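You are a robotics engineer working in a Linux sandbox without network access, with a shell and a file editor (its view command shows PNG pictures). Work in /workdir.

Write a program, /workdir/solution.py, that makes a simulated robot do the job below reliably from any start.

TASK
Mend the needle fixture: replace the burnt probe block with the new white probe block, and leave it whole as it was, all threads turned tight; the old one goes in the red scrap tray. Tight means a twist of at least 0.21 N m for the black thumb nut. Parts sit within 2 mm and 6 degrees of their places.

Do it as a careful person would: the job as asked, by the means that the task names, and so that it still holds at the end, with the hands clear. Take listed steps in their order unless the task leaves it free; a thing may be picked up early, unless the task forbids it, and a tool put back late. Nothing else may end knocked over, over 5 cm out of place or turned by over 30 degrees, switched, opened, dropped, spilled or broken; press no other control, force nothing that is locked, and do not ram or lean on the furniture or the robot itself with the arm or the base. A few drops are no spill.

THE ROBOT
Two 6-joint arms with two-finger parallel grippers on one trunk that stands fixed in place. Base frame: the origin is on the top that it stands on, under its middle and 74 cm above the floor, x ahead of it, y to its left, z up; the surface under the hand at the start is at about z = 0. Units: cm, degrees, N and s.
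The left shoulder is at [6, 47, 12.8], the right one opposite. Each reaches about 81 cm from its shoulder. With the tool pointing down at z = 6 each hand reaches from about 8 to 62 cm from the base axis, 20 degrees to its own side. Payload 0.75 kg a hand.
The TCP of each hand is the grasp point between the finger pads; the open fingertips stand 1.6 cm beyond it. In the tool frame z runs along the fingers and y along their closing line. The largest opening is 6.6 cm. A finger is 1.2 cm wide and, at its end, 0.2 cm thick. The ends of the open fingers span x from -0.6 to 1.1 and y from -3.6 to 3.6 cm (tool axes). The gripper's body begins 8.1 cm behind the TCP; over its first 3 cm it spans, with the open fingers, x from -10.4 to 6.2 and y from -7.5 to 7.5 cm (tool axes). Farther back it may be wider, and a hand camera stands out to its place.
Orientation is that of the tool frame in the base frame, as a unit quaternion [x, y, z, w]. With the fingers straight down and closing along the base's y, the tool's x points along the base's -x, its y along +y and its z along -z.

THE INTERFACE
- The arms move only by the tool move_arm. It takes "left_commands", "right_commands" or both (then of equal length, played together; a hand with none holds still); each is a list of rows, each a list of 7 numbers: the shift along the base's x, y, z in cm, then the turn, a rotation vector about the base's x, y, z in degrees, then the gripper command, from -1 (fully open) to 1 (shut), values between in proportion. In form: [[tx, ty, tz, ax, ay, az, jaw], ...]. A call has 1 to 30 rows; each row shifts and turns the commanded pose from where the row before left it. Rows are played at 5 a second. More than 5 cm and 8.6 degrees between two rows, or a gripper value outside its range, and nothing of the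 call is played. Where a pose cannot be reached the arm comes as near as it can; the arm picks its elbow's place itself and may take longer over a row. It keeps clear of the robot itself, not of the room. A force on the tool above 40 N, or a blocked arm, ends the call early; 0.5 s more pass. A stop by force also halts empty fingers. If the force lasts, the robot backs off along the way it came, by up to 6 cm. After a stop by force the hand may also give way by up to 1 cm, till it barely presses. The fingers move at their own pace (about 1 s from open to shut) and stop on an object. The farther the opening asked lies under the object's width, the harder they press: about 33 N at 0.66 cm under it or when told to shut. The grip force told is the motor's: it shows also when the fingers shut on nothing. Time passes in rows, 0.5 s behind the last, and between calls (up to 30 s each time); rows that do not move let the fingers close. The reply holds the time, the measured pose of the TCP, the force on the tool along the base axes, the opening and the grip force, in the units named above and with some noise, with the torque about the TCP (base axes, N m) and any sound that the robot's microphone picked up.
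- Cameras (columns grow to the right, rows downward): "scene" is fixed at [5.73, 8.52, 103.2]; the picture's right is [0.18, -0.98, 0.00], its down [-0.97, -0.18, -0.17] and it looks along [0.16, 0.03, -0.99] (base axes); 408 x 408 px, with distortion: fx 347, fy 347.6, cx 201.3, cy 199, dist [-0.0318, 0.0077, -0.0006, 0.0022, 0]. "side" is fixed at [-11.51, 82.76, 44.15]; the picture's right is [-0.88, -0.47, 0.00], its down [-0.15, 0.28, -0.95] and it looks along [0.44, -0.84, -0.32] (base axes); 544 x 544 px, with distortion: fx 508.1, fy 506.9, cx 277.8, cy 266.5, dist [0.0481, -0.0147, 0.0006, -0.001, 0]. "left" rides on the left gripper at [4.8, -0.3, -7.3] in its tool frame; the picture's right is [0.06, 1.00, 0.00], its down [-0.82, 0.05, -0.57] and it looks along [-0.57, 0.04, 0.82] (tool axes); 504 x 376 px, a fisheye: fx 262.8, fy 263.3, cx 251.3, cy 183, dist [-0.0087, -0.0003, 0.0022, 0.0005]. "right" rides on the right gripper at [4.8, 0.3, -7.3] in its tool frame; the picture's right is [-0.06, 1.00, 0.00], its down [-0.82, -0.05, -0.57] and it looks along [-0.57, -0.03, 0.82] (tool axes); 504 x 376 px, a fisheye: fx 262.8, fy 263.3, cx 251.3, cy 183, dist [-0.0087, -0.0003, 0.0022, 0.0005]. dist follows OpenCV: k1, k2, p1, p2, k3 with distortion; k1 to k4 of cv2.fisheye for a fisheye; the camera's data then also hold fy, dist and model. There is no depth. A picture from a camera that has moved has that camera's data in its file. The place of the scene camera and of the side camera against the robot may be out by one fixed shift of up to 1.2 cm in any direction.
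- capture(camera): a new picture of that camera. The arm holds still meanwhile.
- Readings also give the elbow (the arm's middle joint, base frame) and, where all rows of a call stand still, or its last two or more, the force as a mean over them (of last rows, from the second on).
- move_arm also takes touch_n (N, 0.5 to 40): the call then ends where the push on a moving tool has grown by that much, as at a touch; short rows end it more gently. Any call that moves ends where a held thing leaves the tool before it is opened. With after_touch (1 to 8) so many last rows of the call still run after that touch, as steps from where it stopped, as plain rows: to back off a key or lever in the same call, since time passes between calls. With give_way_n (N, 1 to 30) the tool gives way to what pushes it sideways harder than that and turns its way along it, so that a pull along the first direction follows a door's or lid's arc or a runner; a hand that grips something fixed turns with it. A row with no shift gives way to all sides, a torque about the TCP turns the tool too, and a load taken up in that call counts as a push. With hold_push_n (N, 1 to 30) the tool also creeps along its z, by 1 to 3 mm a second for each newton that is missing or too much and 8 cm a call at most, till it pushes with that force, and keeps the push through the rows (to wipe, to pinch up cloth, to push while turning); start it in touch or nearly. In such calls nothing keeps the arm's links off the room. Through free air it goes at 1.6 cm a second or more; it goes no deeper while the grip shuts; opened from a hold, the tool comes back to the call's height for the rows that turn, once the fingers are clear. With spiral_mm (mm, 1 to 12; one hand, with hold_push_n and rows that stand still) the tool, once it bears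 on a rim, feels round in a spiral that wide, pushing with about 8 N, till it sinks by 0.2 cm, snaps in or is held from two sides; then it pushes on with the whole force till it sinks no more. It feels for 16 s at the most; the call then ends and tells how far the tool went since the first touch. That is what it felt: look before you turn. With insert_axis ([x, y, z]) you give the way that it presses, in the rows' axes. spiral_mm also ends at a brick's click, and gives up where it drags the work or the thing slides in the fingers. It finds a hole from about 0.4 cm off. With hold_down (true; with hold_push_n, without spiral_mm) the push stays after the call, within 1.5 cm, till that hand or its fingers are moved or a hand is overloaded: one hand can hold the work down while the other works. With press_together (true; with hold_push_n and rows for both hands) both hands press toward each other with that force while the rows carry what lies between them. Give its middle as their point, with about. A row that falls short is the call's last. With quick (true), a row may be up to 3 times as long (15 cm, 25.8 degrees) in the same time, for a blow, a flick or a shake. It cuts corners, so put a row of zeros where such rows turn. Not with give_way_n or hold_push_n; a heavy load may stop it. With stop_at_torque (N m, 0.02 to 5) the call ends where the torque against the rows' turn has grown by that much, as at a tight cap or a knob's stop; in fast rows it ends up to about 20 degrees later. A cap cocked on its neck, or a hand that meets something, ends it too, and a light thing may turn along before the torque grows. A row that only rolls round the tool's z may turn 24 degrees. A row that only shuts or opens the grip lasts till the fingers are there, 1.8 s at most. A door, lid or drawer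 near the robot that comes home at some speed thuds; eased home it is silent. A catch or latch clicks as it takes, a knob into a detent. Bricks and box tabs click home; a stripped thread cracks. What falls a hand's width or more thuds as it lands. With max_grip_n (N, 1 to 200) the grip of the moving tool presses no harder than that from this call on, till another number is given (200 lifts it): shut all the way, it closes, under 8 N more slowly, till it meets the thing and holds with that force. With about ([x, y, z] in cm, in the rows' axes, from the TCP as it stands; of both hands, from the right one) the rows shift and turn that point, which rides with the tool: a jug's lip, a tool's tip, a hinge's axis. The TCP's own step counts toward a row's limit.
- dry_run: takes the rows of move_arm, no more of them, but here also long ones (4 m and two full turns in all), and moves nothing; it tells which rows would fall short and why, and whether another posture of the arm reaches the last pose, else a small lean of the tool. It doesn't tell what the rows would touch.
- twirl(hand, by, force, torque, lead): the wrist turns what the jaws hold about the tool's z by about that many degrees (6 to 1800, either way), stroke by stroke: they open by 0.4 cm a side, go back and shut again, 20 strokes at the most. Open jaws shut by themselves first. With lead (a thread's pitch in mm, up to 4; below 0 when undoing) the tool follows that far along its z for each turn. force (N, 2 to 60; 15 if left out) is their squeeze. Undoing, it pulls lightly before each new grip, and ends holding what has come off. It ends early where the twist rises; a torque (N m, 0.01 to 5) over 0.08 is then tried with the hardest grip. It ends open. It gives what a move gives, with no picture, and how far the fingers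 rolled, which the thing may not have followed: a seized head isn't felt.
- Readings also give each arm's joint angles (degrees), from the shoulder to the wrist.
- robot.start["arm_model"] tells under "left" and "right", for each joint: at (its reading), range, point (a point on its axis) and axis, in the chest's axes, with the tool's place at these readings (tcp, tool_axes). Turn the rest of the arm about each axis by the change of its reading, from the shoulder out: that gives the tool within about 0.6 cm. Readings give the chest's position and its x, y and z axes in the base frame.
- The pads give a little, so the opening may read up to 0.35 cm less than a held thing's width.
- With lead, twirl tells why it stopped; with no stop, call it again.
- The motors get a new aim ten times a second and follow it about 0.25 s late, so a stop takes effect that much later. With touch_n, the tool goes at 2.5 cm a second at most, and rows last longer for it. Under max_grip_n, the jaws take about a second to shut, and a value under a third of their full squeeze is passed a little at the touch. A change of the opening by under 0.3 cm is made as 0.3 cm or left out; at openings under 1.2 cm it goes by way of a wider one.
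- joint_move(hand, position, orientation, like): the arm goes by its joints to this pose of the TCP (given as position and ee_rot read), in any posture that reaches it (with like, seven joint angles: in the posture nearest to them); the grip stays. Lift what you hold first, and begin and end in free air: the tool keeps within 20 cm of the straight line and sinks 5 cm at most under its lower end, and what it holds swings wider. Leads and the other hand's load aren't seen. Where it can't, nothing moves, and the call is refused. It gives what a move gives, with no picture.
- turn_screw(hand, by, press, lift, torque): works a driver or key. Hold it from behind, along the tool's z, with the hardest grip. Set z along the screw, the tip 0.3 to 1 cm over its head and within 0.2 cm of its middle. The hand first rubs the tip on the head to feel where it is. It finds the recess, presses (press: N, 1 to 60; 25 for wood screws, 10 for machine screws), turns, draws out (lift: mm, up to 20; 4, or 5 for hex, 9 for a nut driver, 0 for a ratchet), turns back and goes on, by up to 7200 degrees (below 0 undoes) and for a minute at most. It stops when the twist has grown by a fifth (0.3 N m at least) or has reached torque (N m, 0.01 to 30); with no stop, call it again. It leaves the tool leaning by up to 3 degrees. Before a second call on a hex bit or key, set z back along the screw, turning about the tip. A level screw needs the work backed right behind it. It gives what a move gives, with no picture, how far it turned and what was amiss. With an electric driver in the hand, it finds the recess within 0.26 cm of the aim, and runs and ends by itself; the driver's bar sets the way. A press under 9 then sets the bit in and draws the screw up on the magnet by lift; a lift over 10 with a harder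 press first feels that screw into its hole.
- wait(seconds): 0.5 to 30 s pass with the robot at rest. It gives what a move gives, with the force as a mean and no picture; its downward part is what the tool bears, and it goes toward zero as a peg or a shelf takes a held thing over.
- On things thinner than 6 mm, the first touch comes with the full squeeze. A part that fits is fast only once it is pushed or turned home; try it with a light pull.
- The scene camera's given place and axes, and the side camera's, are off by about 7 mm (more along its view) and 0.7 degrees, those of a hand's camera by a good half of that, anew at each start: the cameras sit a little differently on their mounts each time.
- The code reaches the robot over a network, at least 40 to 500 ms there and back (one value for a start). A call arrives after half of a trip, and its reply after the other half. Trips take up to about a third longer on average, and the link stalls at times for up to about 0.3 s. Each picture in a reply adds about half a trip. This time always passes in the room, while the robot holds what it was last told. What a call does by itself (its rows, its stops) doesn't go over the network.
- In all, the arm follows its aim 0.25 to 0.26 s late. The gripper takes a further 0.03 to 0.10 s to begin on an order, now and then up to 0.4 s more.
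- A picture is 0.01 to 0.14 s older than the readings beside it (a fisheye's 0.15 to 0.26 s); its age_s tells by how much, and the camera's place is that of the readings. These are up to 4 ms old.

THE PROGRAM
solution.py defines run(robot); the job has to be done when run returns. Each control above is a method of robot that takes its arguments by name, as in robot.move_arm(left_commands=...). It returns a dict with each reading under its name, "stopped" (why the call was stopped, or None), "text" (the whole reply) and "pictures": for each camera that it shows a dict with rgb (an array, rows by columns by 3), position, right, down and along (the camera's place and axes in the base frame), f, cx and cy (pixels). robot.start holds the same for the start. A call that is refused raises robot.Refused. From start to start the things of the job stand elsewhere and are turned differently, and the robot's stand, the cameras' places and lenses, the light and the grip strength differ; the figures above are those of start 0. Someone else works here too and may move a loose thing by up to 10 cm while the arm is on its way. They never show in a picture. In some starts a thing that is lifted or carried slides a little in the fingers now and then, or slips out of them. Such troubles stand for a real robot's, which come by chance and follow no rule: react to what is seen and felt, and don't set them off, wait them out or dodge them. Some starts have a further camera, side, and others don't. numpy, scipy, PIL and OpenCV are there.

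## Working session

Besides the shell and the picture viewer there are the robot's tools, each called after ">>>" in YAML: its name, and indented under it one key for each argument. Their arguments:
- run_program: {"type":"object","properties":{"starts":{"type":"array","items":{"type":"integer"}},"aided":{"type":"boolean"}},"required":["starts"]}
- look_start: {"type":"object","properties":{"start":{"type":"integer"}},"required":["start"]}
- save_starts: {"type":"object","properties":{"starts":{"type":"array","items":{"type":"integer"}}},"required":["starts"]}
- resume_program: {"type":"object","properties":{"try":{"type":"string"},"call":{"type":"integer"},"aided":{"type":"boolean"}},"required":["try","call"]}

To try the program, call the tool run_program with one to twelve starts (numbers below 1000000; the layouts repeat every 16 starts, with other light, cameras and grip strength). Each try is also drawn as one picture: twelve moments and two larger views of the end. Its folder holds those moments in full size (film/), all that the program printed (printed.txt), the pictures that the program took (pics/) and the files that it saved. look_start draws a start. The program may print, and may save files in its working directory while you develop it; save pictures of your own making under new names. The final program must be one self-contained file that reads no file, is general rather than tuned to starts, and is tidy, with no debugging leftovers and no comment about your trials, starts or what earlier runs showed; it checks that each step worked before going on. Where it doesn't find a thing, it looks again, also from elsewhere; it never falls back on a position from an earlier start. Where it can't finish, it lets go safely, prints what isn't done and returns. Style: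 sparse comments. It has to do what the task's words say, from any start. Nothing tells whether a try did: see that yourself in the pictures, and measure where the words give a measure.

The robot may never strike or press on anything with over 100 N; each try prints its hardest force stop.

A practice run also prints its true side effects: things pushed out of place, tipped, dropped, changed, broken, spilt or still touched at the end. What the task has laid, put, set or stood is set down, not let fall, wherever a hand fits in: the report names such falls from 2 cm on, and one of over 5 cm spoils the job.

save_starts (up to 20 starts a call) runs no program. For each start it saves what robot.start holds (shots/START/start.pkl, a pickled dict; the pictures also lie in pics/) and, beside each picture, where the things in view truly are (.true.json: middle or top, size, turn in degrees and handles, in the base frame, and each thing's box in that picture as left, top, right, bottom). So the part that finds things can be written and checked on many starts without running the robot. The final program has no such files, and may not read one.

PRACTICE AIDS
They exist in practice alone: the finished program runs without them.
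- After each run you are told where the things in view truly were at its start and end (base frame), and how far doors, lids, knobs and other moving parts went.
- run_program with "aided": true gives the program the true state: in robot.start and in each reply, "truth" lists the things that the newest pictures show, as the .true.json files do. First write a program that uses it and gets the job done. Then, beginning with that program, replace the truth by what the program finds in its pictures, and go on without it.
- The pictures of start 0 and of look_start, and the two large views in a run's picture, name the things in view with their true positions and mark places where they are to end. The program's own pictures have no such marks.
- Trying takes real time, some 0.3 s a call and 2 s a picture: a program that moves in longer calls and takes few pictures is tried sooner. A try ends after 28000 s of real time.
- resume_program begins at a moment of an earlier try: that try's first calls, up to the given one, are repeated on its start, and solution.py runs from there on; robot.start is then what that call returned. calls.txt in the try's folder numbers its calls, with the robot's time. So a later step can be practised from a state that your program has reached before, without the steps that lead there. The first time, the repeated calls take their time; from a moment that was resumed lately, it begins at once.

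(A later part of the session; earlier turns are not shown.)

```bash
cd /workdir; cat dev/vis.py dev/parts.py
```

```text
class View:
    """A picture with its lens."""

    def __init__(self, pic):
        self.rgb = np.asarray(pic['rgb'], np.float32)
        self.soft = cv2.GaussianBlur(self.rgb, (0, 0), 0.6)
        self.f = np.array([pic['f'], pic.get('fy', pic['f'])])
        self.c = np.array([pic['cx'], pic['cy']])
        self.k = np.r_[pic.get('dist', []), np.zeros(5)]
        self.fisheye = pic.get('model') == 'fisheye'
        axes = np.array([pic['right'], pic['down'], pic['along']]).T
        self.given = pose_of(Rot.from_matrix(axes).as_matrix(), pic['position'])
        self.size = np.array(self.rgb.shape[1::-1])

    def project(self, P):
        xy, z, k = P[..., :2], P[..., 2], self.k
        if self.fisheye:
            r = np.maximum(np.linalg.norm(xy, axis=-1), 1e-9)
            a = np.arctan2(r, z)
            s = a * a
            uv = xy * (a * (1 + s * (k[0] + s * (k[1] + s * (k[2] + s * k[3])))) / r)[..., None]
        else:
            x, y = np.moveaxis(np.clip(xy / np.maximum(z, 1e-3)[..., None], -1.5, 1.5), -1, 0)
            s = x * x + y * y
            g = 1 + s * (k[0] + s * (k[1] + s * k[4]))
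            uv = np.stack([x * g + 2 * k[2] * x * y + k[3] * (s + 2 * x * x),
                           y * g + 2 * k[3] * x * y + k[2] * (s + 2 * y * y)], -1)
        return uv * self.f + self.c

    def inside(self, uv, margin=3):
        ok = np.all((uv > margin) & (uv < self.size - 1 - margin), -1)
        if self.fisheye:
            ok &= np.linalg.norm(uv - self.c, axis=-1) < 1.0 * self.f[0]
        return ok

    def sample(self, uv, image=None):
        image = self.soft if image is None else image
        m = uv.reshape(-1, uv.shape[-2], 2).astype(np.float32)
        out = cv2.remap(image, m, None, cv2.INTER_CUBIC, borderMode=cv2.BORDER_REPLICATE)
        return out.reshape(uv.shape[:-1] + image.shape[2:])


# the way the colour changes on stepping onto a face; ANY takes every step
STEPS = np.array([[0, 0, 0], [-1, 2, -1], [1, 1, -2], [-1, 0, 1], [-1, -1, -1], [1, 1, 1], [2, -1, -1]], float)
STEPS[1:] /= np.linalg.norm(STEPS[1:], axis=1)[:, None]
ANY, GREEN, YELLOW, BLUE, DARK, LIGHT, RED = range(7)
X, Y, Z = np.eye(3)


class Shape:
    """Points on the edges of a part, and the boxes that hide what lies behind it."""

    def __init__(self):
        self.rows, self.boxes = [], []

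    def points(self, P, T, inward, face, kind, hidden=None, weight=1.0):
        """`face` must look at the camera and `hidden` away from it for the edge to count."""
        n = len(P)
        cols = [P, T, inward, face, np.zeros(3) if hidden is None else hidden, [kind], [weight]]
        self.rows.append(np.hstack([np.broadcast_to(c, (n, np.shape(c)[-1])) for c in cols]))

    def line(self, a, b, inward, face, kind, hidden=None, weight=1.0, pitch=0.3, trim=0.15):
        a, b = np.array(a, float), np.array(b, float)
        length = np.linalg.norm(b - a)
        s = np.linspace(trim, length - trim, max(2, int(round(length / pitch))))
        self.points(a + s[:, None] * (b - a) / length, (b - a) / length, inward, face, kind, hidden, weight)

    def frame(self, x, y, z, half_x, half_y, kind, hole=False, crease=None, **more):
        for n, t, h, w in ((X, Y, half_x, half_y), (Y, X, half_y, half_x)):
            for s in (-1, 1):
                mid = np.array([x, y, z]) + s * h * n
                out = -s * n if hole else s * n
                ends = mid - w * t, mid + w * t
                if crease is None:
                    self.line(*ends, -out, Z, kind, **more)
                else:
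                    self.line(*ends, -out, Z, kind, hidden=out, **more)
                    self.line(*ends, -out, out - 0.15 * Z, crease, **dict(more, weight=0.5))

    def belt(self, x, y, z, half_x, half_y, inward, kind, slant=0.0, **more):
        for n, t, h, w in ((X, Y, half_x, half_y), (Y, X, half_y, half_x)):
            for s in (-1, 1):
                mid = np.array([x, y, z]) + s * h * n
                self.line(mid - w * t, mid + w * t, inward, s * n - slant * Z, kind, **more)

    def uprights(self, x, y, z0, z1, half_x, half_y, kind, **more):
        for sx in (-1, 1):
            for sy in (-1, 1):
                ends = [[x + sx * half_x, y + sy * half_y, z] for z in (z0, z1)]
                self.line(*ends, -sy * Y, sx * X, kind, hidden=sy * Y, **more)
                self.line(*ends, -sx * X, sy * Y, kind, hidden=sx * X, **more)

    def ring(self, x, y, z, radius, kind, side=0, count=32, weight=1.0):
        """A level circle: side 1 counts where the wall is seen, -1 where it isn't."""
        a = np.arange(count) * 2 * np.pi / count
        out = np.c_[np.cos(a), np.sin(a), 0 * a]
        self.points([x, y, z] + radius * out, np.cross(Z, out), Z if side > 0 else -out,
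                    out if side > 0 else Z, kind, out if side < 0 else None, weight)

    def box(self, x, y, z0, z1, half_x, half_y):
        self.boxes.append((np.array([x - half_x, y - half_y, z0]), np.array([x + half_x, y + half_y, z1])))

    def table(self):
        return np.vstack(self.rows)


def shaded(P, eye, boxes, pad=-0.03):
    """Which points have one of the boxes between them and the eye."""
    out = np.zeros(len(P), bool)
    d = eye - P
    d = np.where(np.abs(d) < 1e-9, 1e-9, d)
    for lo, hi in boxes:
        a, b = (lo - pad - P) / d, (hi + pad - P) / d
        near, far = np.minimum(a, b).max(1), np.maximum(a, b).min(1)
        out |= (far > np.maximum(near, 0)) & (near < 1)
    return out


def seen_edges(view, shape, T, mask=None, others=()):
    """The edge points in sight with the part at T (camera frame): rows, pixels and inward normals."""
    E = shape.table()
    eye = inv(T)[:3, 3]
    ray = eye - E[:, :3]
    ray /= np.linalg.norm(ray, axis=1)[:, None]
    front = (ray * E[:, 9:12]).sum(1)
    E = E[(front >= 0) & ((ray * E[:, 12:15]).sum(1) <= 0)]
    E = E[~shaded(E[:, :3], eye, shape.boxes)]
    for other, pose in others:
        E = E[~shaded(apply(inv(pose) @ T, E[:, :3]), inv(pose)[:3, 3], other.boxes, 0.12)]
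    uv = view.project(apply(T, E[:, :3]))
    ok = view.inside(uv)
    if mask is not None:
        at = np.clip(np.round(uv).astype(int), 0, view.size - 1)
        ok &= mask[at[:, 1], at[:, 0]] == 0
    E, uv = E[ok], uv[ok]
    t = view.project(apply(T, E[:, :3] + 0.01 * E[:, 3:6])) - uv
    n = np.c_[-t[:, 1], t[:, 0]] / np.maximum(np.linalg.norm(t, axis=1), 1e-9)[:, None]
    side = ((view.project(apply(T, E[:, :3] + 0.01 * E[:, 6:9])) - uv) * n).sum(1)
    return E, uv, n * np.where(side < 0, -1, 1)[:, None]


def find_steps(view, E, uv, n, reach):
    """Offset along the normal and strength of the likeliest colour step at each edge point."""
    s = np.arange(-reach - 1, reach + 1.01, 0.5)
    t = np.c_[n[:, 1], -n[:, 0]]
    line = uv[:, None] + s[None, :, None] * n[:, None]
    profile = sum(view.sample(line + k * t[:, None]) for k in (-1.2, 0, 1.2)) / 3
    slope, s = profile[:, 2:] - profile[:, :-2], s[1:-1]
    kind = E[:, 15].astype(int)
    size = np.linalg.norm(slope, axis=2)
    signed = np.einsum('nsc,nc->ns', slope, STEPS[kind])
    g = np.where(kind[:, None] == ANY, size, signed)
    peak = (g[:, 1:-1] >= g[:, :-2]) & (g[:, 1:-1] > g[:, 2:])
    score = peak * np.sqrt(np.maximum(g[:, 1:-1], 0)) * np.exp(-0.5 * (s[1:-1] / reach) ** 2)
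    i, r = score.argmax(1) + 1, np.arange(len(E))
    strength = np.where(score.max(1) > 0, g[r, i], 0)
    j = np.clip(i[:, None] + np.arange(-2, 3), 1, len(s) - 2)
    j = j[r, size[r[:, None], j].argmax(1)]
    crest = (size[r, j] >= size[r, j - 1]) & (size[r, j] >= size[r, j + 1])
    a, b, c = (np.where(crest, size[r, j + k], g[r, i + k]) for k in (-1, 0, 1))
    part = np.clip(0.5 * (a - c) / np.minimum(a - 2 * b + c, -1e-6), -0.5, 0.5)
    return s[np.where(crest, j, i)] + 0.5 * part, strength


def nudge(d, pivot):
    R = rot(d[3:])
    return pose_of(R, d[:3] + pivot - R @ pivot)


def edge_slopes(view, T, P, n, pivot):
    """How far the points move along their normals as the part shifts and turns about the pivot."""
    Q = apply(T, P)
    uv = view.project(Q)
    g = np.stack([((view.project(Q + 1e-3 * a) - uv) * n).sum(1) for a in T[:3, :3].T], 1) / 1e-3
    return np.c_[g, np.cross(P - pivot, g)]


def fit(view, shape, T0, sigma, mask=None, others=(), reaches=(8, 5, 3, 2, 2), pivot=(0, 0, 0), start=None):
    """Pose of a part in the camera frame, from its edges; sigma says how far it may lie from T0."""
    pivot, prior = np.array(pivot, float), np.diag(1 / np.square(sigma))
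    T = T0 if start is None else start
    share, count, H = 0, 0, prior
    for reach in reaches:
        E, uv, n = seen_edges(view, shape, T, mask, others)
        if len(E) < 8:
            return Fit(T, 0, 0, prior)
        offset, strength = find_steps(view, E, uv, n, reach)
        goal = uv + offset[:, None] * n
        trust = E[:, 16] * np.clip((strength - 2) / 6, 0, 1)
        for scale in np.maximum(0.5, reach * np.array([0.6, 0.4, 0.25, 0.2])):
            miss = ((goal - view.project(apply(T, E[:, :3]))) * n).sum(1)
            w = trust / (1 + (miss / scale) ** 2) ** 2 / (2 * scale) ** 2
            J = edge_slopes(view, T, E[:, :3], n, pivot)
            D = inv(T0) @ T
            off = np.r_[apply(D, pivot) - pivot, rotvec(D[:3, :3])]
            H = J.T @ (w[:, None] * J) + prior
            T = T @ nudge(np.linalg.solve(H, J.T @ (w * miss) - prior @ off), pivot)
        good = (np.abs(miss) < 1) & (strength > 3)
        share, count = E[good, 16].sum() / E[:, 16].sum(), int(good.sum())
    return Fit(T, share, count, H)


class Fit:
    def __init__(self, pose, share, count, info):
        self.pose, self.share, self.count = pose, share, count
        self.spread = np.sqrt(np.diag(np.linalg.inv(info)))


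def best_shifts(view, shape, T, mask=None, others=(), reach=30, keep=3):
    """Poses like T, moved across the view to where the part's edges meet colour steps."""
    E, uv, n = seen_edges(view, shape, T, mask, others)
    if len(E) < 8:
        return [T]
    blur = cv2.GaussianBlur(view.rgb, (0, 0), 2.0)
    gx, gy = (cv2.Sobel(blur, cv2.CV_32F, *d) / 8 for d in ((1, 0), (0, 1)))
    E, uv, n = (a[::max(1, len(E) // 200)] for a in (E, uv, n))
    Q = apply(T, E[:, :3])
    depth = np.median(np.linalg.norm(Q, axis=1))
    steps = np.arange(-reach, reach + 1, 2.0) * depth / view.f[0]
    shifts = np.stack(np.meshgrid(steps, steps, [0], indexing='ij'), -1).reshape(-1, 3) @ T[:3, :3].T
    at = view.project(Q[None] + shifts[:, None])
    slope = view.sample(at, gx) * n[:, :1] + view.sample(at, gy) * n[:, 1:]
    kind = E[:, 15].astype(int)
    g = np.where(kind == ANY, 0.3 * np.linalg.norm(slope, axis=2), (slope * STEPS[kind]).sum(2))
    score = (np.tanh(g / 4) * view.inside(at)).sum(1).reshape(len(steps), -1).astype(np.float32)
    tops = np.flatnonzero(score == cv2.dilate(score, np.ones((5, 5))))
    tops = tops[np.argsort(-score.ravel()[tops])][:keep]
    return [pose_of(T[:3, :3], T[:3, 3] + shifts[i]) for i in tops]


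def locate(view, shape, T0, sigma, mask=None, others=(), reach=30, pivot=(0, 0, 0)):
    starts = best_shifts(view, shape, T0, mask, others, reach)
    fits = [fit(view, shape, T0, sigma, mask, others, pivot=pivot, start=s) for s in starts + [T0]]
    return max(fits, key=lambda f: f.count * f.share)
FINGER = np.array([[0.598, -0.007, 1.662], [-0.305, -0.006, 1.614], [-0.162, 0.011, 1.510],
                   [-2.433, 0.643, -4.751], [0.879, 0.247, 1.585], [1.778, 2.191, -2.902]])
STUD_X, STUD_TOP = 8.8, 7.0
BASE_TOP, POCKET_FLOOR = 3.0, 1.8
PLATE_HEIGHT, BLOCK_HEIGHT, NUT_HEIGHT, NUT_RADIUS, BORE = 2.6, 2.7, 1.5, 1.46, 0.425
NUT_SEAT = BASE_TOP + PLATE_HEIGHT


def finger_shape(width):
    s = Shape()
    for k in (-1, 1):
        W = (FINGER + [0, width / 2, 0]) * [1, k, 1]
        s.line(W[0], W[1], k * Y, np.zeros(3), DARK, pitch=0.08, trim=0.12)
        s.line(W[2], W[3], k * Y, np.zeros(3), DARK, pitch=0.15)
        s.line(W[4], W[5], -X, np.zeros(3), DARK, pitch=0.12)
    return s


def finger_mask(view, T, width):
    mask = np.zeros(view.rgb.shape[:2], np.uint8)
    outline = np.vstack([FINGER[[0, 1, 3]], [[-3.3, 0.9, -7], [-1, 8, -7], [2.5, 9, -5], [2.3, 2.4, -3.4]], FINGER[[5, 4]]])
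    for k in (-1, 1):
        pts = (outline + [0, width / 2, 0]) * [1, k, 1]
        P = np.vstack([np.linspace(a, b, 12) for a, b in zip(pts, np.roll(pts, -1, 0))])
        cv2.fillPoly(mask, [np.round(view.project(apply(T, P))).astype(np.int32)], 1)
    return cv2.dilate(mask, np.ones((7, 7), np.uint8))


def add_plate(s, z, bores=(-1, 1)):
    top, under = z + PLATE_HEIGHT, z + 1.7
    s.frame(0, 0, top, 10, 2.7, GREEN, crease=ANY)
    s.uprights(0, 0, z, top, 10, 2.7, GREEN)
    for x in (-5, 0, 5):
        s.frame(x, 0, top, 1.54, 0.99, LIGHT, hole=True)
    for k in bores:
        s.ring(k * STUD_X, 0, top, BORE, DARK, count=16)
    for k in (-1, 1):
        s.line([k * 10, -2.7, z], [k * 10, 2.7, z], Z, k * X, GREEN)
        s.line([-7.6, k * 2.7, under], [7.6, k * 2.7, under], Z, k * Y, GREEN)
        for j in (-1, 1):
            s.line([j * 7.6, k * 2.7, z], [j * 10, k * 2.7, z], Z, k * Y, GREEN)
        s.box(k * STUD_X, 0, z, top, 1.2, 2.7)
    s.box(0, 0, under, top, 10, 2.7)
    return s


def nut_shape():
    s = Shape()
    s.ring(0, 0, NUT_HEIGHT, NUT_RADIUS, DARK, -1, count=48)
    s.ring(0, 0, 0.54, NUT_RADIUS, DARK, 1, count=48)
    s.ring(0, 0, NUT_HEIGHT, BORE, DARK, count=20)
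    s.box(0, 0, 0.55, NUT_HEIGHT, 1.0, 1.0)
    return s


def block_shape():
    s = Shape()
    s.frame(0, 0, BLOCK_HEIGHT, 1.8, 1.3, ANY, crease=ANY, pitch=0.15)
    s.uprights(0, 0, 0, BLOCK_HEIGHT, 1.8, 1.3, ANY, pitch=0.2)
    s.belt(0, 0, 0, 1.8, 1.3, Z, ANY, pitch=0.15)
    s.box(0, 0, 0, BLOCK_HEIGHT, 1.8, 1.3)
    s.box(0, 0, BLOCK_HEIGHT, 4.1, 1.4, 0.75)
    return s


def fixture_shape(plate, loose=False):
    """The fixture with or without its plate; a loose plate only hides things."""
    s = Shape()
    s.frame(0, 0, BASE_TOP, 11, 5.2, ANY)
    s.belt(0, 0, POCKET_FLOOR, 11, 5.2, -Z, BLUE, 0.1)
    s.belt(0, 0, 0, 11, 5.2, Z, BLUE, 0.1, weight=0.3)
    s.frame(0, -4.18, BASE_TOP, 4.57, 0.53, YELLOW)
    s.box(0, 0, 0, BASE_TOP, 11, 5.2)
    for k in (-1, 1):
        for j in (-1, 1):
            s.ring(k * 9.98, j * 4.29, 3.28, 0.12, DARK, count=8)
        if plate:
            s.box(k * STUD_X, 0, NUT_SEAT + 0.3, 8.0, 1.3, 1.3)
        else:
            s.frame(k * 5, 0, 4.49, 1.8, 1.3, YELLOW if k > 0 else BLUE, crease=ANY)
            s.box(k * 5, 0, BASE_TOP, 4.49, 1.8, 1.3)
            s.box(k * 5, 0, 4.5, 5.9, 1.3, 0.75)
            s.box(k * STUD_X, 0, BASE_TOP, STUD_TOP, 0.3, 0.3)
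    if not plate:
        s.box(0, 0, BASE_TOP, 4.5, 1.8, 1.3)
        s.box(0, 0, 4.5, 5.9, 1.3, 0.75)
    elif loose:
        s.box(0, 0, BASE_TOP, NUT_SEAT, 10.15, 2.85)
    else:
        add_plate(s, BASE_TOP, ())
    return s
```

```bash
cd /workdir; cat dev/find.py dev/base.py dev/ex.py dev/main.py mk.sh dev/dbg.py dev/replay.py tmp/v1.py tmp/v2.py
```

```text
CELL = 0.25


def chart(view, eye, centre, half, z, mask=None):
    """The plane at height z seen from above: log colour against the table's, where it is in sight, and the points."""
    steps = np.arange(-half, half + CELL / 2, CELL)
    P = np.stack(np.meshgrid(centre[0] + steps, centre[1] + steps, [z], indexing='xy'), -1)[:, :, 0]
    Q = apply(inv(eye), P)
    uv = view.project(Q)
    seen = view.inside(uv, 1) & (Q[..., 2] > 1)
    log = np.log(view.soft + 12)
    grey = (np.ptp(log, axis=2) < 0.4) & (log[..., 1] > 4.2)
    if mask is not None:
        seen &= view.sample(uv, mask) == 0
    return view.sample(uv, log) - np.median(log[grey] if grey.any() else log[0], axis=0), seen, P


def ramp(x, low, high):
    return np.clip((x - low) / (high - low), 0, 1)


def green(c):
    return ramp(np.minimum(c[..., 1] - c[..., 0], c[..., 1] - c[..., 2]), 0.03, 0.1)


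def red(c):
    return ramp(c[..., 0] - c[..., 1], 0.5, 0.9)


def yellow(c):
    return ramp(c[..., :2].min(-1) - c[..., 2], 0.4, 0.9)


def blue(c):
    return ramp(c[..., 2] - c[..., 0], 0.4, 0.9)


def cream(c):
    return ramp(c[..., :2].min(-1) - c[..., 2], 0.03, 0.2) * ramp(c[..., 1], -0.7, -0.4) * (1 - red(c))


def brown(c):
    return ramp(-c[..., 1], 0.2, 0.6) * (1 - red(c))


def black(c):
    return ramp(-c.max(-1), 0.2, 0.7)


def unlike_table(c):
    return np.maximum(ramp(np.abs(c.mean(-1) + 0.08), 0.25, 0.6), ramp(np.ptp(c, axis=-1), 0.1, 0.25))


def stencil(boxes, yaw, reach):
    """Mean over the first box, less the ones that follow; a box is x, y and its half sizes."""
    steps = np.arange(-round(reach / CELL), round(reach / CELL) + 1) * CELL
    P = np.stack(np.meshgrid(steps, steps), -1) @ rot([0, 0, yaw])[:2, :2]
    inside = [np.all(np.abs(P - b[:2]) <= b[2:], -1) for b in np.array(boxes, float)]
    k = (inside[0] & ~np.any(inside[1:], 0)).astype(np.float32)
    return k / k.sum()


def search(view, eye, pattern, centre, radius, mask=None, keep=3):
    """Likely poses of a thing on the table, best first, each with its score."""
    height, reach, yaws, terms = pattern
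    c, seen, P = chart(view, eye, centre, radius + reach, height, mask)
    maps = [np.where(seen, tint(c), 0.2).astype(np.float32) for gain, tint, _ in terms]
    scores = np.array([sum(gain * cv2.filter2D(m, -1, stencil(boxes, yaw, reach)) for m, (gain, _, boxes) in zip(maps, terms))
                       for yaw in yaws])
    best = scores.max(0).astype(np.float32)
    best[np.linalg.norm(P[..., :2] - centre[:2], axis=-1) > radius] = -1
    tops = np.argwhere((best == cv2.dilate(best, np.ones((15, 15)))) & (best > 0.25))
    tops = sorted(map(tuple, tops), key=lambda i: -best[i])[:keep]
    return [(flat(*P[i][:2], 0, yaws[scores[(slice(None),) + i].argmax()]), best[i]) for i in tops]


class BareTable:
    """Where a picture shows the bare table top."""

    def __init__(self, view, eye):
        c, seen, P = chart(view, eye, (25, 0), 50, 0)
        c = cv2.GaussianBlur(c, (0, 0), 1.5)
        slope = np.hypot(*(np.abs(np.gradient(c, CELL, axis=a)).max(-1) for a in (0, 1)))
        plain = seen & (slope < 0.13) & (np.abs(c.mean(-1) + 0.15) < 0.4) & (np.ptp(c, axis=-1) < 0.15)
        plain = cv2.morphologyEx(plain.astype(np.uint8), cv2.MORPH_OPEN, cv2.getStructuringElement(cv2.MORPH_ELLIPSE, (11, 11)))
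        labels = cv2.connectedComponents(plain)[1]
        self.bare = (labels > 0) & (np.bincount(labels.ravel())[labels] * CELL ** 2 > 300)
        self.corner = P[0, 0, :2]

    def at(self, points):
        i = np.clip(np.round((points[..., :2] - self.corner) / CELL).astype(int), 0, len(self.bare) - 1)
        return self.bare[i[..., 1], i[..., 0]]

    def block(self, p, radius):
        rows, columns = np.indices(self.bare.shape) * CELL
        self.bare &= np.hypot(self.corner[0] + columns - p[0], self.corner[1] + rows - p[1]) > radius

    def around(self, p, radius):
        a = turns(360, 10)
        return self.at(p[:2] + radius * np.c_[np.cos(a), np.sin(a)]).mean()


def turns(span, step):
    return np.radians(np.arange(0, span, step))


WINDOWS = [(x, 0, 1.6, 1.1) for x in (-5, 0, 5)]
PLATE_TERMS = [(1, green, [(0, 0, 10, 2.7)] + WINDOWS), (-0.5, green, [(0, 0, 12, 4.7), (0, 0, 10.3, 3)])]
SHUT_PATTERN = 5.3, 13, turns(360, 4), PLATE_TERMS + [(0.5, yellow, [(0, -4.8, 5, 2)])]
OPEN_PATTERN = 4.0, 9, turns(360, 6), [(0.5, blue, [(-5, 0, 1.8, 1.3)]), (0.5, yellow, [(5, 0, 1.8, 1.3)]),
                                       (0.8, yellow, [(0, -4.2, 4.6, 1.2)])]
PLATE_PATTERN = 2.6, 13, turns(180, 4), PLATE_TERMS
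TRAY_PATTERN = 2.4, 10.5, turns(180, 6), [(1, red, [(0, 0, 6.5, 5)]), (-0.5, red, [(0, 0, 8, 6.5), (0, 0, 6.5, 5)])]
AROUND = [(0, 0, 4.5, 4.5), (0, 0, 3, 3)]
WHITE_PATTERN = 2.7, 5, [0], [(1, cream, [(0, 0, 1.3, 1.3)]), (-1, cream, AROUND), (-0.4, unlike_table, AROUND)]
BURNT_PATTERN = 2.4, 5, [0], [(1, brown, [(0, 0, 1.4, 1.4)]), (-0.7, unlike_table, AROUND)]
NUT_PATTERN = 1.4, 4, [0], [(1, black, [(0, 0, 1.1, 1.1)]), (-0.7, unlike_table, [(0, 0, 3, 3), (0, 0, 2, 2)])]
import pickle, time
import numpy as np
from scipy.spatial.transform import Rotation as Rot

class Log:
    def __init__(s, robot):
        s.r = robot; s.start = robot.start; s.Refused = robot.Refused; s.log = [('start', {}, robot.start)]; s.last = robot.start
    def __getattr__(s, name):
        def f(**k):
            try:
                out = getattr(s.r, name)(**k)
            except s.Refused as e:
                print('REFUSED', name, e); raise
            s.log.append((name, k, out))
            if 'left_position' in out: s.last = out
            return out
        return f
    def save(s):
        pickle.dump(s.log, open('log.pkl', 'wb'))

    def mark(s, name, state):
        import copyreg, io
        f = io.BytesIO(); p = pickle.Pickler(f); p.persistent_id = lambda o: 'link' if o is s else (o.__name__ if isinstance(o, (type, type(thing))) and globals().get(o.__name__) is o else None)
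        p.dump(state); open(f'mark_{name}.pkl', 'wb').write(f.getvalue())
        print('MARK', name, 'call', s.before + len(s.log) - 1)
    def restore(s, path):
        u = pickle.Unpickler(open(path, 'rb')); u.persistent_load = lambda i: s if i == 'link' else globals()[i]
        return u.load()
    before = 0

def thing(o, name):
    return [t for t in o['truth'] if t['name'] == name and 'centre' in t]
np.set_printoptions(precision=2, suppress=True, linewidth=200)
LINK = [None]
def dg(g):
    return np.r_[g[:3], np.degrees(g[3:])]
def note(*a):
    def f(x):
        if isinstance(x, np.ndarray) and x.shape == (4, 4): return str(np.r_[x[:3, 3], np.degrees(yaw_of(x)), lean(x)])
        return f'{x:.2f}' if isinstance(x, (float, np.floating)) else str(x)
    r = LINK[0]
    print(f'[{r.before + len(r.log) - 1} {r.last["time_s"]:.0f}]', *map(f, a))
def truth(a, names=('black thumb nut', 'green guide plate', 'burnt probe block', 'white probe block', 'needle fixture')):
    if 'truth' not in a.link.start: return
    o = a.link.capture(camera=a.hand)
    print('      truth', ' '.join(f"{t['name'][:5]}{t['centre']}{t['yaw']:.0f}/{t['tilt']}" for t in o.get('truth', []) if t['name'] in names and 'centre' in t))
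def MARK(job, name):
    pass
RESUME = None
AIDED = True
def run(robot):
    r = LINK[0] = Log(robot)
    try:
        first = 0
        if RESUME:
            job, first, r.before = r.restore('/workdir/runs/' + RESUME + '.pkl')
            s0 = r.start; r.start = pickle.load(open(f'/workdir/shots/0/start.pkl', 'rb')); fresh = Job(r); r.start = s0
            for a, b in zip(job.parts, fresh.parts):
                for k, v in vars(b).items():
                    if k not in ('pose', 'turn', 'state', 'measured') or not hasattr(a, k): setattr(a, k, v)
            for k, v in vars(fresh).items():
                if not hasattr(job, k): setattr(job, k, v)
            r.start = dict(r.start, truth=[]) if AIDED else r.start
        else:
            job = Job(r)
        for i, (name, step, *args) in list(enumerate(job.steps()))[first:]:
            note('=====', name)
            if not job.attempt(step, *args):
                print('NOT DONE', name); job.attempt(job.withdraw); return
            r.mark(str(i + 1), (job, i + 1, r.before + len(r.log) - 1))
        job.attempt(job.withdraw); note('ALL DONE')
    finally:
        r.save()
#!/bin/bash
cd /workdir; (echo "import cv2"; cat dev/base.py dev/kin.py dev/vis.py dev/parts.py dev/find.py dev/arm.py dev/job.py dev/ex.py dev/main.py) > solution.py
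[ -n "$1" ] && sed -i "s|^RESUME = None|RESUME = '$1'|" solution.py
python3 -c "import solution" ; date
import cv2,sys,glob,json,os
np=__import__('numpy')
for _f in ('base','kin','vis'): exec(open(f'/workdir/dev/{_f}.py').read())
np.set_printoptions(precision=2,suppress=True,linewidth=200)
def reading(o, h):
    return pose_of(Rot.from_quat(o[h + '_ee_rot']).as_matrix(), o[h + '_position'])
def load(run):
    L=pickle.load(open(glob.glob(f'/workdir/runs/{run}*/log.pkl')[0],'rb')); out=[]; last=None
    for n,k,o in L:
        if 'left_position' in o: last=o
        if n=='capture': out.append((k['camera'],o['pictures'][k['camera']],last))
    return L,out
def draw(view,items,f=3,crop=None,g=.8,mask=None):
    im=((view.rgb[...,::-1]/255)**g*255).astype(np.uint8)
    im=cv2.resize(im,None,fx=f,fy=f,interpolation=cv2.INTER_CUBIC)
    if mask is not None:
        cs,_=cv2.findContours(cv2.resize(mask,None,fx=f,fy=f),cv2.RETR_LIST,cv2.CHAIN_APPROX_NONE); cv2.drawContours(im,cs,-1,(255,255,0),1)
    for shape,T,*rest in items:
        E,uv,n=seen_edges(view,shape,T,*rest)
        if not len(E): continue
        off,st=find_steps(view,E,uv,n,2)
        for p,o,s in zip(uv,off,st):
            q=((p+.5)*f-.5)
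            cv2.circle(im,(int(q[0]*16),int(q[1]*16)),20,(255,0,255) if abs(o)<1 and s>3 else (0,0,255),-1,cv2.LINE_AA,4)
    if crop: im=im[int(crop[1]*f):int(crop[3]*f),int(crop[0]*f):int(crop[2]*f)]
    return im
def grid(ims,n):
    h=max(i.shape[0] for i in ims); w=max(i.shape[1] for i in ims)
    ims=[cv2.copyMakeBorder(i,0,h-i.shape[0],0,w-i.shape[1],0) for i in ims]
    ims+= [0*ims[0]]*(-len(ims)%n)
    return np.vstack([np.hstack(ims[i:i+n]) for i in range(0,len(ims),n)])
def deg(g):
    g=np.array(g,float); g[...,3:]*=57.296; return g
class Fixed(Shape):
    def __init__(s,sh):
        t=sh.table(); s.t=np.c_[t[:,:17],np.arange(len(t))]; s.boxes=sh.boxes
    def table(s): return s.t
def refine_dims(make,D,free,obs,sig,iters=4,reach=(5,3,2,2,2,2)):
    """obs: dicts with v,m,f (Fit), optional others"""
    D={k:v+(1e-3*np.sin(i*7.7+1) if k in free else 0) for i,(k,v) in enumerate(D.items())}
    for it in range(iters):
        base=Fixed(make(D)); dP=[(make({**D,k:D[k]+1e-6}).table()[:,:3]-base.t[:,:3])/1e-6 for k in free]
        H=np.eye(len(free))*1e-1; b=np.zeros(len(free)); res=[]
        for o in obs:
            oth=o.get('others',())
            o['f']=fit(o['v'],base,o['f'].pose,sig,o['m'],oth,reaches=(3,2)); T=o['f'].pose
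            E,uv,n=seen_edges(o['v'],base,T,o['m'],oth)
            if len(E)<8: continue
            off,st=find_steps(o['v'],E,uv,n,reach[it]); i=E[:,17].astype(int)
            w=E[:,16]*np.clip((st-2)/6,0,1)/(1+(off/(reach[it]*.35))**2)**2
            J=edge_slopes(o['v'],T,E[:,:3],n,np.zeros(3)); JD=np.stack([(J[:,:3]*d[i]).sum(1) for d in dP],1)
            A=J.T@(w[:,None]*J)+np.diag(1/np.square(sig)); B=JD.T@(w[:,None]*J); Ai=np.linalg.inv(A)
            H+=JD.T@(w[:,None]*JD)-B@Ai@B.T; b+=JD.T@(w*off)-B@Ai@(J.T@(w*off)); res+=list(off[st>3])
        d=np.linalg.solve(H,b)
        for k,x in zip(free,d): D[k]+=x
        print(it,round(np.median(np.abs(res)),3),{k:round(float(D[k]),3) for k in free})
    return D
# replay a logged run through the code of that run's time (or the current one) and collect perception inputs
import sys, copy
exec(open('/workdir/dev/dbg.py').read())
for f in ('parts','find','arm','job','ex'): exec(open(f'/workdir/dev/{f}.py').read())
class Done(Exception): pass
class Rep:
    before=0
    def __init__(s,L): s.L=L; s.start=s.last=L[0][2]; s.log=[0]
    def __getattr__(s,name):
        if name.startswith('__'): raise AttributeError(name)
        def f(**k):
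            if len(s.log)>=len(s.L): raise Done
            n,k0,o=s.L[len(s.log)]; assert n==name,(n,name,len(s.log))
            s.log.append(0)
            if 'left_position' in o: s.last=o
            return o
        return f
def truth(*a): pass
def collect(run,quiet=True):
    global note
    L=load(run)[0]; r=LINK[0]=Rep(L); job=Job(r); out=[]
    if quiet: note=lambda *a:None
    orig=job.see_fixture
    def spy(sight):
        d=dict(call=len(r.log)-1,v=sight.view,m=sight.mask,eye=sight.eye,prior=job.fixture,shut=job.plate.state=='seated',known=sight.arm.cov is not None,others=job.occluders(sight),hand=sight.arm.pose,truth=L[len(r.log)-1][2].get('truth'))
        ok=orig(sight); d['post']=inv(d['eye'])@job.fixture; d['seen']=inv(sight.eye)@job.fixture; out.append(d); return ok
    job.see_fixture=spy
    try:
        for name,step,*a in job.steps(): step(*a)
    except (Done,Snag,AssertionError) as e: print('end',repr(e),len(r.log),len(L))
    return out
import sys
exec(open('/workdir/dev/dbg.py').read())
run=sys.argv[1]; first=int(sys.argv[2]); L=load(run)[0]
ims=[]
for c in sys.argv[3:]:
    n,k,o=L[int(c)-first]; v=View(o['pictures'][k['camera']]); im=draw(v,[],f=1.3); cv2.putText(im,c,(5,25),0,1,(0,255,255),2); ims.append(im)
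cv2.imwrite('/workdir/tmp/a.png',grid(ims,3))
import sys
exec(open('/workdir/dev/dbg.py').read())
L,c=load(sys.argv[1]); first=int(sys.argv[2])
for j in range(int(sys.argv[3]),int(sys.argv[4])+1):
    n,k,o=L[j-first]
    if n=='move_arm':
        h='left' if 'left_commands' in k else 'right'; rows=np.array(k[h+'_commands'])
        print(j,len(rows),rows[:,:6].sum(0),{a:b for a,b in k.items() if 'comm' not in a},o[h+'_position'],o[h+'_joint angles'],o[h+'_contact_force'],o[h+'_ft_torque'],o[h+'_width'],(o['stopped'] or '')[:60], [l for l in o['text'].split('\n') if 'sound' in l or 'heard' in l])
```

```bash
cd /workdir; sed -n 128,165p runs/020_start5/printed.txt | cut -c1-260; python3 tmp/v2.py 020_start5 0 200 217 | cut -c1-330
```

```text
[183 400] held 48 0.91 [ 0.1  -0.08 -0.23 -0.   -0.   -0.  ]
[185 404] sink 0 -0.06 [-0.   -0.1  -0.16 -0.07  0.29 -0.37] [ 0.5 -0.3 12.5]
[186 406] sink 0 -0.40 [-0.   -0.09 -0.17 -0.07  0.18 -0.25] [-0.9 -1.8 16.8]
[189 409] loose thumb nut 0 66 0.97 [  30.98  -20.24   -0.11 -143.01    0.53]
MARK 4 call 189
[189 409] ===== lift the plate off
[193 421] see 190 0.91 [ 0.01  0.03  0.01 -0.15  0.03  0.  ] [ 33.43   1.54  -0.01 -97.24   0.14] [0.03 0.01 0.02]
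[195 423] see 173 0.99 [-0.01 -0.03  0.03 -0.04  0.09 -0.04] [ 33.44   1.56  -0.03 -97.19   0.09] [0.02 0.01 0.01]
[197 426] see 168 0.99 [ 0.04 -0.02  0.02 -0.04  0.14 -0.1 ] [ 33.4    1.57  -0.02 -97.11   0.14] [0.02 0.01 0.01]
[203 436] lift 0.61 [ 0.1 -1.5 -3.8]
[204 438] lift 1.38 [ 0.5 -1.3 -5.1]
[205 439] lift 2.74 [ 2.5 -3.8 -4.6]
[206 441] lift 3.58 [ 2.2 -2.5 -3.3]
[207 442] lift 4.46 [ 0.9  0.  -4. ]
stopped in row 4 (left hand): the held thing left the tool; the commanded pose is now the measured one
[208 445] SNAG stopped in row 4 (left hand): the held thing left the tool; the commanded pose is now the measured one
      truth needl[34.2, 1.5, 3.5]-98/0 white[19.1, -0.5, 2.1]76/0 green[33.8, 1.6, 4.3]-98/0 black[30.5, 23.0, 0.8]-91/0 black[31.0, -20.1, 0.8]-4/0 burnt[33.8, 1.5, 3.9]-98/0
[213 450] SEE FAILED 141 0.64
[213 450] SEE FAILED 139 0.63
[213 450] SEE FAILED 28 0.13
[215 454] see 227 0.80 [ 0.04  0.01  0.04 -0.05  0.14  0.  ] [ 33.36   1.5   -0.04 -97.27   0.14] [0.02 0.01 0.03]
[217 456] see 117 0.75 [-0.01 -0.08  0.1  -0.03  0.05 -0.19] [ 33.39   1.52  -0.08 -97.21   0.06] [0.03 0.04 0.05]
the fixture was not in sight
[217 456] SNAG the fixture was not in sight
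      truth needl[34.2, 1.5, 3.5]-98/0 white[19.1, -0.5, 2.1]76/0 green[33.8, 1.6, 4.3]-98/0 black[30.5, 23.0, 0.8]-91/0 black[31.0, -20.1, 0.8]-4/0 burnt[33.8, 1.5, 3.9]-98/0
[223 467] loose guide plate 0.25 49 0.23 [41.33 10.27  0.07 -7.62  0.25]
[230 489] loose guide plate 0.27 55 0.19 [ 51.53 -19.63   0.19  91.94   0.25]
[230 489] loose guide plate 0.27 86 0.45 [ 50.07 -25.58   0.04  92.23   0.43]
[232 491] loose guide plate 0.28 62 0.18 [ 51.82 -12.96   0.12  89.1    0.03]
[232 491] loose guide plate 0.28 56 0.15 [ 51.5  -15.72  -0.01  83.19   0.11]
[232 491] loose guide plate 0.28 71 0.17 [ 51.77 -17.95   0.18  89.51   0.05]
[234 494] loose guide plate 0.26 52 0.18 [ 51.29 -16.94  -0.09  91.94   0.12]
[234 494] loose guide plate 0.26 85 0.30 [ 49.86 -20.07  -0.72  92.05   0.99]
the guide plate is not to be seen
[248 524] SNAG the guide plate is not to be seen
      truth needl[34.2, 1.5, 3.5]-98/0 white[19.1, -0.5, 2.1]76/0 green[33.8, 1.6, 4.3]-98/0 black[30.5, 23.0, 0.8]-91/0 black[31.0, -20.1, 0.8]-4/0 burnt[33.8, 1.5, 3.9]-98/0
[252 532] loose guide plate 0.26 65 0.14 [ 53.18 -18.36  -0.21  91.74   0.29]
[252 532] loose guide plate 0.26 89 0.32 [ 50.52 -20.19  -0.45  92.52   0.44]
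200 3 [ 0.1  -0.06  0.05 -0.06 -0.07 -0.18] {} [33.42, 0.95, 6.09] [59.8, 39.4, 0.0, 62.5, -1.5, 76.4, -35.0] [-3.7, 6.4, 0.1] [-0.08, -0.01, 0.01] 6.59  []
201 3 [ 0.06 -0.03 -0.01  0.04 -0.06  0.06] {} [33.44, 0.93, 6.1] [59.8, 39.4, 0.0, 62.4, -1.6, 76.4, -35.0] [-2.6, 5.6, -0.5] [-0.08, -0.02, 0.04] 6.59  []
202 2 [0. 0. 0. 0. 0. 0.] {'max_grip_n': 30} [33.51, 0.93, 6.09] [59.7, 39.4, 0.0, 62.4, -1.6, 76.4, -35.0] [-1.7, 3.7, 2.4] [-0.03, 0.08, -0.03] 5.36  []
203 4 [ 0.14 -0.16  3.21 -2.05 -1.26 -0.02] {} [33.54, 0.96, 6.7] [59.7, 39.5, 0.0, 61.2, -1.5, 78.0, -35.1] [0.1, -1.5, -3.8] [-0.06, -0.04, 0.01] 5.36  []
204 4 [-0.18 -0.07  1.08 -0.15 -0.14 -0.2 ] {} [33.54, 0.94, 7.46] [59.7, 39.4, 0.0, 59.9, -1.5, 79.6, -35.1] [0.5, -1.3, -5.1] [-0.1, -0.06, 0.02] 5.36  []
205 4 [-0.04  0.03  1.13 -0.21 -0.2  -0.01] {} [33.57, 0.83, 8.83] [59.8, 38.4, 0.0, 58.9, -1.7, 80.7, -35.1] [2.5, -3.8, -4.6] [-0.02, 0.01, 0.02] 5.36  []
206 3 [-0.04  0.08  0.88  0.08  0.07  0.14] {} [33.54, 0.83, 9.67] [59.8, 38.4, 0.0, 57.4, -1.6, 82.6, -35.2] [2.2, -2.5, -3.3] [0.0, -0.03, 0.02] 5.36  []
207 4 [-0.02  0.08  0.91  0.   -0.01  0.12] {} [33.5, 0.91, 10.55] [59.8, 38.0, 0.0, 56.3, -1.6, 84.0, -35.0] [0.9, 0.0, -4.0] [-0.08, -0.08, 0.01] 5.36  []
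208 4 [-0.    0.04  0.92  0.01 -0.01  0.06] {} [33.6, 0.88, 12.1] [59.8, 37.3, 0.0, 54.6, -1.8, 85.8, -35.2] [-1.0, 2.1, -0.5] [-0.1, 0.03, -0.01] 0.0 stopped in row 4 (left hand): the held thing left the tool;  []
210 2 [0. 0. 0. 0. 0. 0.] {} [33.6, 0.88, 12.1] [59.8, 37.3, 0.0, 54.6, -1.8, 85.8, -35.2] [1.0, -1.6, 0.7] [0.03, 0.05, 0.02] 4.0  []
211 3 [ 0.28 -0.32 -0.12 -0.48  0.01  0.37] {} [33.69, 0.65, 12.25] [59.7, 37.3, 0.0, 54.4, -1.5, 85.3, -35.0] [-1.2, 2.3, -0.1] [0.06, -0.01, -0.02] 4.0  []
212 4 [-0.1   0.09  1.03  0.6   0.37  0.19] {} [33.73, 0.7, 13.49] [59.6, 37.8, 0.0, 51.1, -1.5, 88.6, -34.9] [-3.3, 5.7, -1.3] [-0.04, 0.03, 0.02] 4.0  []
214 7 [-1.9   2.89  4.5  -3.71  0.94 37.94] {} [32.1, 3.32, 16.43] [60.2, 29.9, 0.0, 59.1, -2.6, 88.8, 3.5] [3.3, -4.8, 0.2] [-0.05, -0.04, -0.01] 4.0  []
216 5 [-3.46  6.01 -4.66 -1.74  1.78 24.86] {} [28.33, 9.41, 12.5] [60.2, 16.0, 0.0, 88.6, -2.2, 73.4, 29.1] [2.6, -5.6, 0.0] [0.09, 0.0, -0.03] 4.0  []
```

```bash
cd /workdir; sed -n 60,135p runs/020_start4/printed.txt | cut -c1-160; sed -n 255,280p runs/020_start4/printed.txt | cut -c1-160
```

```text
MARK 3 call 88
[88 164] ===== undo a nut
[92 173] see 115 1.00 [-0.   -0.01 -0.01  0.05 -0.02  0.  ] [ 33.65   6.12   0.   -92.58   0.04] [0.02 0.02 0.04]
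[94 175] see 101 0.99 [-0.04  0.02 -0.07  0.04 -0.01  0.12] [ 33.72   6.1    0.05 -92.73   0.03] [0.04 0.02 0.04]
[95 175] see 97 0.96 [-0.02 -0.   -0.08  0.01  0.01  0.08] [ 33.72   6.11   0.06 -92.76   0.01] [0.03 0.02 0.03]
[95 175] seated 54 0.79 [ 0.12  0.06 -0.17 -0.    0.   -0.  ]
[97 178] centre [ 0.03 -0.03 -0.14 -0.01  0.41  0.07] [0.12 1.02 0.23 0.1  0.1  0.19]
[98 182] turned False [-5.2 -6.8 -0.3] -0.01 2.83 -158.86
[101 187] see 78 1.00 [-0.    0.   -0.06 -0.01 -0.01 -0.  ] [ 34.28   5.99   0.05 -96.34   0.01] [0.03 0.02 0.03]
[101 187] seated 47 0.69 [ 0.06  0.05 -0.05 -0.    0.   -0.  ]
[103 190] centre [ 0.04  0.08  0.15  0.25 -0.28  0.05] [0.13 1.13 0.21 0.11 0.07 0.18]
[104 194] turned False [-0.7  0.  -2.2] -0.05 2.90 -159.18
[107 199] see 75 0.96 [-0.    0.   -0.04 -0.02 -0.01 -0.  ] [ 33.92   5.99   0.03 -96.47   0.02] [0.05 0.02 0.03]
[107 199] seated 58 0.85 [ 0.11  0.07  0.06 -0.    0.   -0.  ]
[110 203] centre [-0.02 -0.07  0.01 -0.13 -0.    0.18] [0.14 1.21 0.17 0.12 0.08 0.16]
[111 207] turned False [-6.3 -8.8  0.8] -0.02 2.82 -159.64
[114 212] see 87 1.00 [-0.    0.01 -0.04 -0.03 -0.02 -0.  ] [ 34.03   5.94   0.04 -97.01   0.03] [0.03 0.02 0.03]
[114 212] seated 56 0.82 [ 0.06  0.06  0.16 -0.    0.   -0.  ]
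[115 214] centre [-0.01 -0.1   0.14  0.17 -0.2  -0.12] [0.14 1.29 0.11 0.12 0.07 0.16]
[116 218] turned False [-3.  -6.6  4.2] -0.02 2.89 -159.30
[119 223] see 88 0.98 [-0.    0.   -0.06 -0.03 -0.02 -0.  ] [ 33.96   5.94   0.05 -96.61   0.03] [0.03 0.02 0.03]
[119 223] seated 50 0.74 [ 0.06  0.06  0.27 -0.    0.   -0.  ]
[121 226] centre [ 0.    0.05 -0.13 -0.05  0.07 -0.2 ] [0.14 1.27 0.21 0.12 0.13 0.16]
[122 230] turned False [ 1.2 -0.2  1.9] -0.02 2.83 -159.40
[125 235] see 87 0.97 [-0.    0.01 -0.03 -0.04 -0.02 -0.  ] [ 33.98   5.91   0.03 -96.67   0.04] [0.03 0.02 0.03]
[125 235] seated 54 0.79 [ 0.05  0.06  0.38 -0.    0.   -0.  ]
[126 236] centre [ 0.08  0.01 -0.05  0.55 -0.33 -0.39] [0.14 1.32 0.12 0.12 0.07 0.16]
[127 240] turned False [-0.5 -4.1  4. ] -0.03 2.86 -159.36
[130 245] see 83 0.95 [-0.   -0.   -0.06  0.01 -0.02  0.  ] [ 34.04   5.89   0.05 -97.45   0.02] [0.04 0.02 0.03]
[130 245] seated 56 0.82 [ 0.11  0.08  0.52 -0.    0.   -0.  ]
[132 248] centre [ 0.09  0.    0.08 -0.07 -0.09 -0.32] [0.14 1.34 0.14 0.12 0.1  0.16]
[133 252] turned False [-1.4 -2.8  3.9] -0.01 2.89 -159.48
[136 257] see 85 0.97 [-0.    0.   -0.02 -0.02 -0.   -0.  ] [ 33.95   5.98   0.03 -96.41   0.02] [0.04 0.02 0.03]
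[136 257] seated 54 0.79 [ 0.08  0.07  0.58 -0.    0.   -0.  ]
[139 261] centre [-0.07 -0.05 -0.29 -0.21  0.09 -0.1 ] [0.14 1.37 0.15 0.12 0.09 0.16]
[140 265] turned False [-3.3 -3.8 -0.7] 0.00 2.82 -159.56
[143 270] see 90 0.99 [-0.    0.   -0.03 -0.02 -0.01 -0.  ] [ 34.02   5.92   0.03 -97.01   0.02] [0.03 0.02 0.03]
[143 270] seated 56 0.82 [ 0.06  0.02  0.58 -0.    0.   -0.  ]
[145 273] centre [-0.07  0.05  0.09  0.07 -0.27  0.06] [0.17 1.33 0.18 0.12 0.09 0.16]
[146 277] turned False [2.  3.6 0.6] -0.01 2.89 -159.96
[149 282] see 78 0.93 [-0.    0.01 -0.   -0.06 -0.01 -0.  ] [ 33.72   6.02   0.01 -94.94   0.05] [0.04 0.02 0.03]
[149 282] seated 55 0.81 [ 0.15  0.06  0.6  -0.    0.   -0.  ]
[150 284] centre [ 0.02  0.08  0.15  0.3  -0.2  -0.43] [0.14 1.35 0.24 0.12 0.11 0.08]
[151 288] turned False [-0.6 -2.7  2.6] 0.01 2.89 -159.36
[154 293] see 91 0.97 [-0.    0.01 -0.02 -0.05 -0.   -0.  ] [ 33.59   6.02   0.03 -94.16   0.04] [0.04 0.02 0.03]
[154 293] seated 60 0.88 [ 0.1   0.06  0.55 -0.    0.   -0.  ]
[155 295] centre [-0.03  0.04  0.03 -0.06  0.07 -0.11] [0.14 1.33 0.25 0.12 0.11 0.06]
[156 299] turned False [-1.2 -0.8 -0.8] -0.04 2.82 -159.34
[159 304] see 94 1.00 [-0.    0.01  0.   -0.05 -0.01 -0.  ] [ 34.11   5.9    0.   -97.58   0.05] [0.03 0.02 0.03]
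[159 304] seated 55 0.81 [ 0.1   0.04  0.57 -0.    0.   -0.  ]
[161 307] centre [-0.03  0.07  0.17  0.42  0.02 -0.27] [0.14 1.29 0.28 0.07 0.09 0.07]
[162 311] turned False [ 3.   5.8 -0.4] 0.04 2.90 -159.87
[165 316] see 91 1.00 [-0.01  0.01  0.   -0.06 -0.03 -0.  ] [ 33.97   5.94   0.   -96.61   0.06] [0.04 0.02 0.03]
[165 316] seated 51 0.75 [ 0.09  0.05  0.61 -0.    0.   -0.  ]
[168 320] centre [0.05 0.19 0.02 0.1  0.05 0.24] [0.15 1.3  0.26 0.07 0.14 0.06]
[169 324] turned False [-0.4 -4.1  0.6] -0.01 2.82 -159.28
[172 329] see 89 0.99 [-0.01  0.01 -0.   -0.05 -0.04 -0.  ] [ 33.96   5.91   0.01 -96.38   0.06] [0.04 0.02 0.03]
[172 329] seated 55 0.81 [ 0.03  0.03  0.6  -0.    0.   -0.  ]
[174 332] centre [-0.02 -0.07  0.24  0.25 -0.14  0.13] [0.15 1.27 0.25 0.07 0.14 0.07]
[175 336] turned False [-3.6 -6.   1.2] -0.02 2.87 -159.61
[178 341] see 91 1.00 [-0.01  0.01 -0.   -0.05 -0.05 -0.  ] [ 33.91   5.96   0.01 -96.27   0.06] [0.04 0.02 0.03]
[178 341] seated 58 0.85 [ 0.06  0.08  0.57 -0.    0.   -0.  ]
[179 342] centre [ 0.04 -0.02  0.03  0.08 -0.12 -0.05] [0.15 1.31 0.22 0.07 0.11 0.07]
[180 346] turned False [-3.  -4.7  1.8] -0.02 2.89 -159.27
[183 351] see 88 1.00 [-0.01  0.   -0.05 -0.02 -0.06 -0.  ] [ 34.15   5.87   0.05 -97.29   0.06] [0.03 0.02 0.03]
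[183 351] seated 59 0.87 [ 0.03  0.04  0.6  -0.    0.   -0.  ]
[184 353] centre [ 0.09 -0.02 -0.14  0.08 -0.13 -0.26] [0.14 1.33 0.21 0.07 0.08 0.07]
[185 357] turned False [-3.4 -4.2  0.8] -0.01 2.82 -159.76
[188 362] see 87 0.96 [-0.01  0.01 -0.03 -0.04 -0.04 -0.  ] [ 33.67   6.05   0.04 -94.77   0.06] [0.04 0.02 0.03]
[188 362] seated 57 0.84 [ 0.16  0.08  0.6  -0.    0.   -0.  ]
the nut does not come undone
[188 362] SNAG the nut does not come undone
      truth needl[33.8, 5.7, 3.5]-93/0 white[12.7, 7.9, 2.1]-39/0 green[33.4, 5.7, 4.3]-93/0 black[29.0, 26.6, 0.8]-40/0 black[32.9, -3.1, 7.2]-36/0 burnt[33.4,
[193 366] see 116 1.00 [ 0.    0.06 -0.02 -0.05 -0.08 -1.18] [ 33.48   6.     0.03 -93.6    0.09] [0.02 0.02 0.04]
[195 368] see 96 0.99 [-0.    0.02 -0.   -0.04 -0.07 -0.31] [ 33.53   6.01   0.01 -93.87   0.08] [0.03 0.02 0.03]
[196 368] see 97 1.00 [-0.01  0.01 -0.03 -0.03 -0.07 -0.22] [ 33.54   6.01   0.03 -93.86   0.07] [0.03 0.02 0.03]
[365 699] seated 52 0.76 [ 0.08  0.01  0.59 -0.    0.   -0.  ]
[366 700] centre [ 0.06 -0.05 -0.05 -0.18  0.16 -0.17] [0.14 1.36 0.31 0.12 0.14 0.06]
[367 704] turned False [-1.6 -1.2  5.9] 0.02 2.90 -160.04
[370 710] see 89 1.00 [-0.04  0.01 -0.06 -0.05 -0.26 -0.  ] [ 33.98   5.87   0.06 -96.74   0.26] [0.03 0.02 0.03]
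[370 710] seated 54 0.79 [ 0.03  0.03  0.6  -0.    0.   -0.  ]
[373 713] centre [ 0.13  0.    0.46  0.28 -0.22  0.24] [0.15 1.38 0.21 0.11 0.07 0.07]
[374 717] turned False [-1.6 -1.9 -3.2] 0.02 2.82 -159.34
[377 722] see 83 1.00 [-0.05  0.01 -0.   -0.09 -0.27 -0.  ] [ 33.71   5.94   0.01 -94.74   0.28] [0.03 0.02 0.03]
[377 722] seated 55 0.81 [ 0.12 -0.    0.58 -0.    0.   -0.  ]
[379 725] centre [ 0.03  0.06  0.06  0.04  0.05 -0.15] [0.16 1.38 0.27 0.09 0.1  0.06]
[380 729] turned False [6.1 7.4 0.6] 0.01 2.90 -159.61
[383 734] see 92 1.00 [-0.05  0.01 -0.02 -0.07 -0.27 -0.  ] [ 34.08   5.88   0.03 -97.14   0.28] [0.03 0.02 0.03]
[383 734] seated 56 0.82 [ 0.06  0.01  0.61 -0.    0.   -0.  ]
[385 737] centre [-0.01 -0.08 -0.17 -0.28  0.07 -0.2 ] [0.13 1.39 0.25 0.08 0.09 0.07]
[386 741] turned False [-2.9 -5.4  0.1] 0.01 2.83 -159.65
[387 742] lift 1.00 [ 0.  -0.6 -2.3]
[388 744] lift 1.74 [ 0.1  0.  -2.9]
[389 744] tipped 0.75 0.75
[389 744] held 40 0.75 [ 0.06 -0.04 -0.1  -0.    0.   -0.  ]
[389 744] spot thumb nut 1.93 [  28.    -16.      0.   -127.37    0.  ]
[391 747] held 52 0.98 [ 0.06 -0.04 -0.13 -0.   -0.   -0.  ]
[394 751] sink 0 0.30 [-0.07 -0.04  0.18  0.04 -0.13 -0.38] [1.2 1.  1.8]
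[395 753] sink 0 -0.40 [-0.04 -0.01 -0.13  0.15 -0.37 -0.3 ] [-2.4 -1.7 17.7]
[398 755] loose thumb nut 0 60 0.88 [  27.95  -15.97   -0.07 -127.67    0.8 ]
MARK 4 call 398
[398 755] ===== lift the plate off
```

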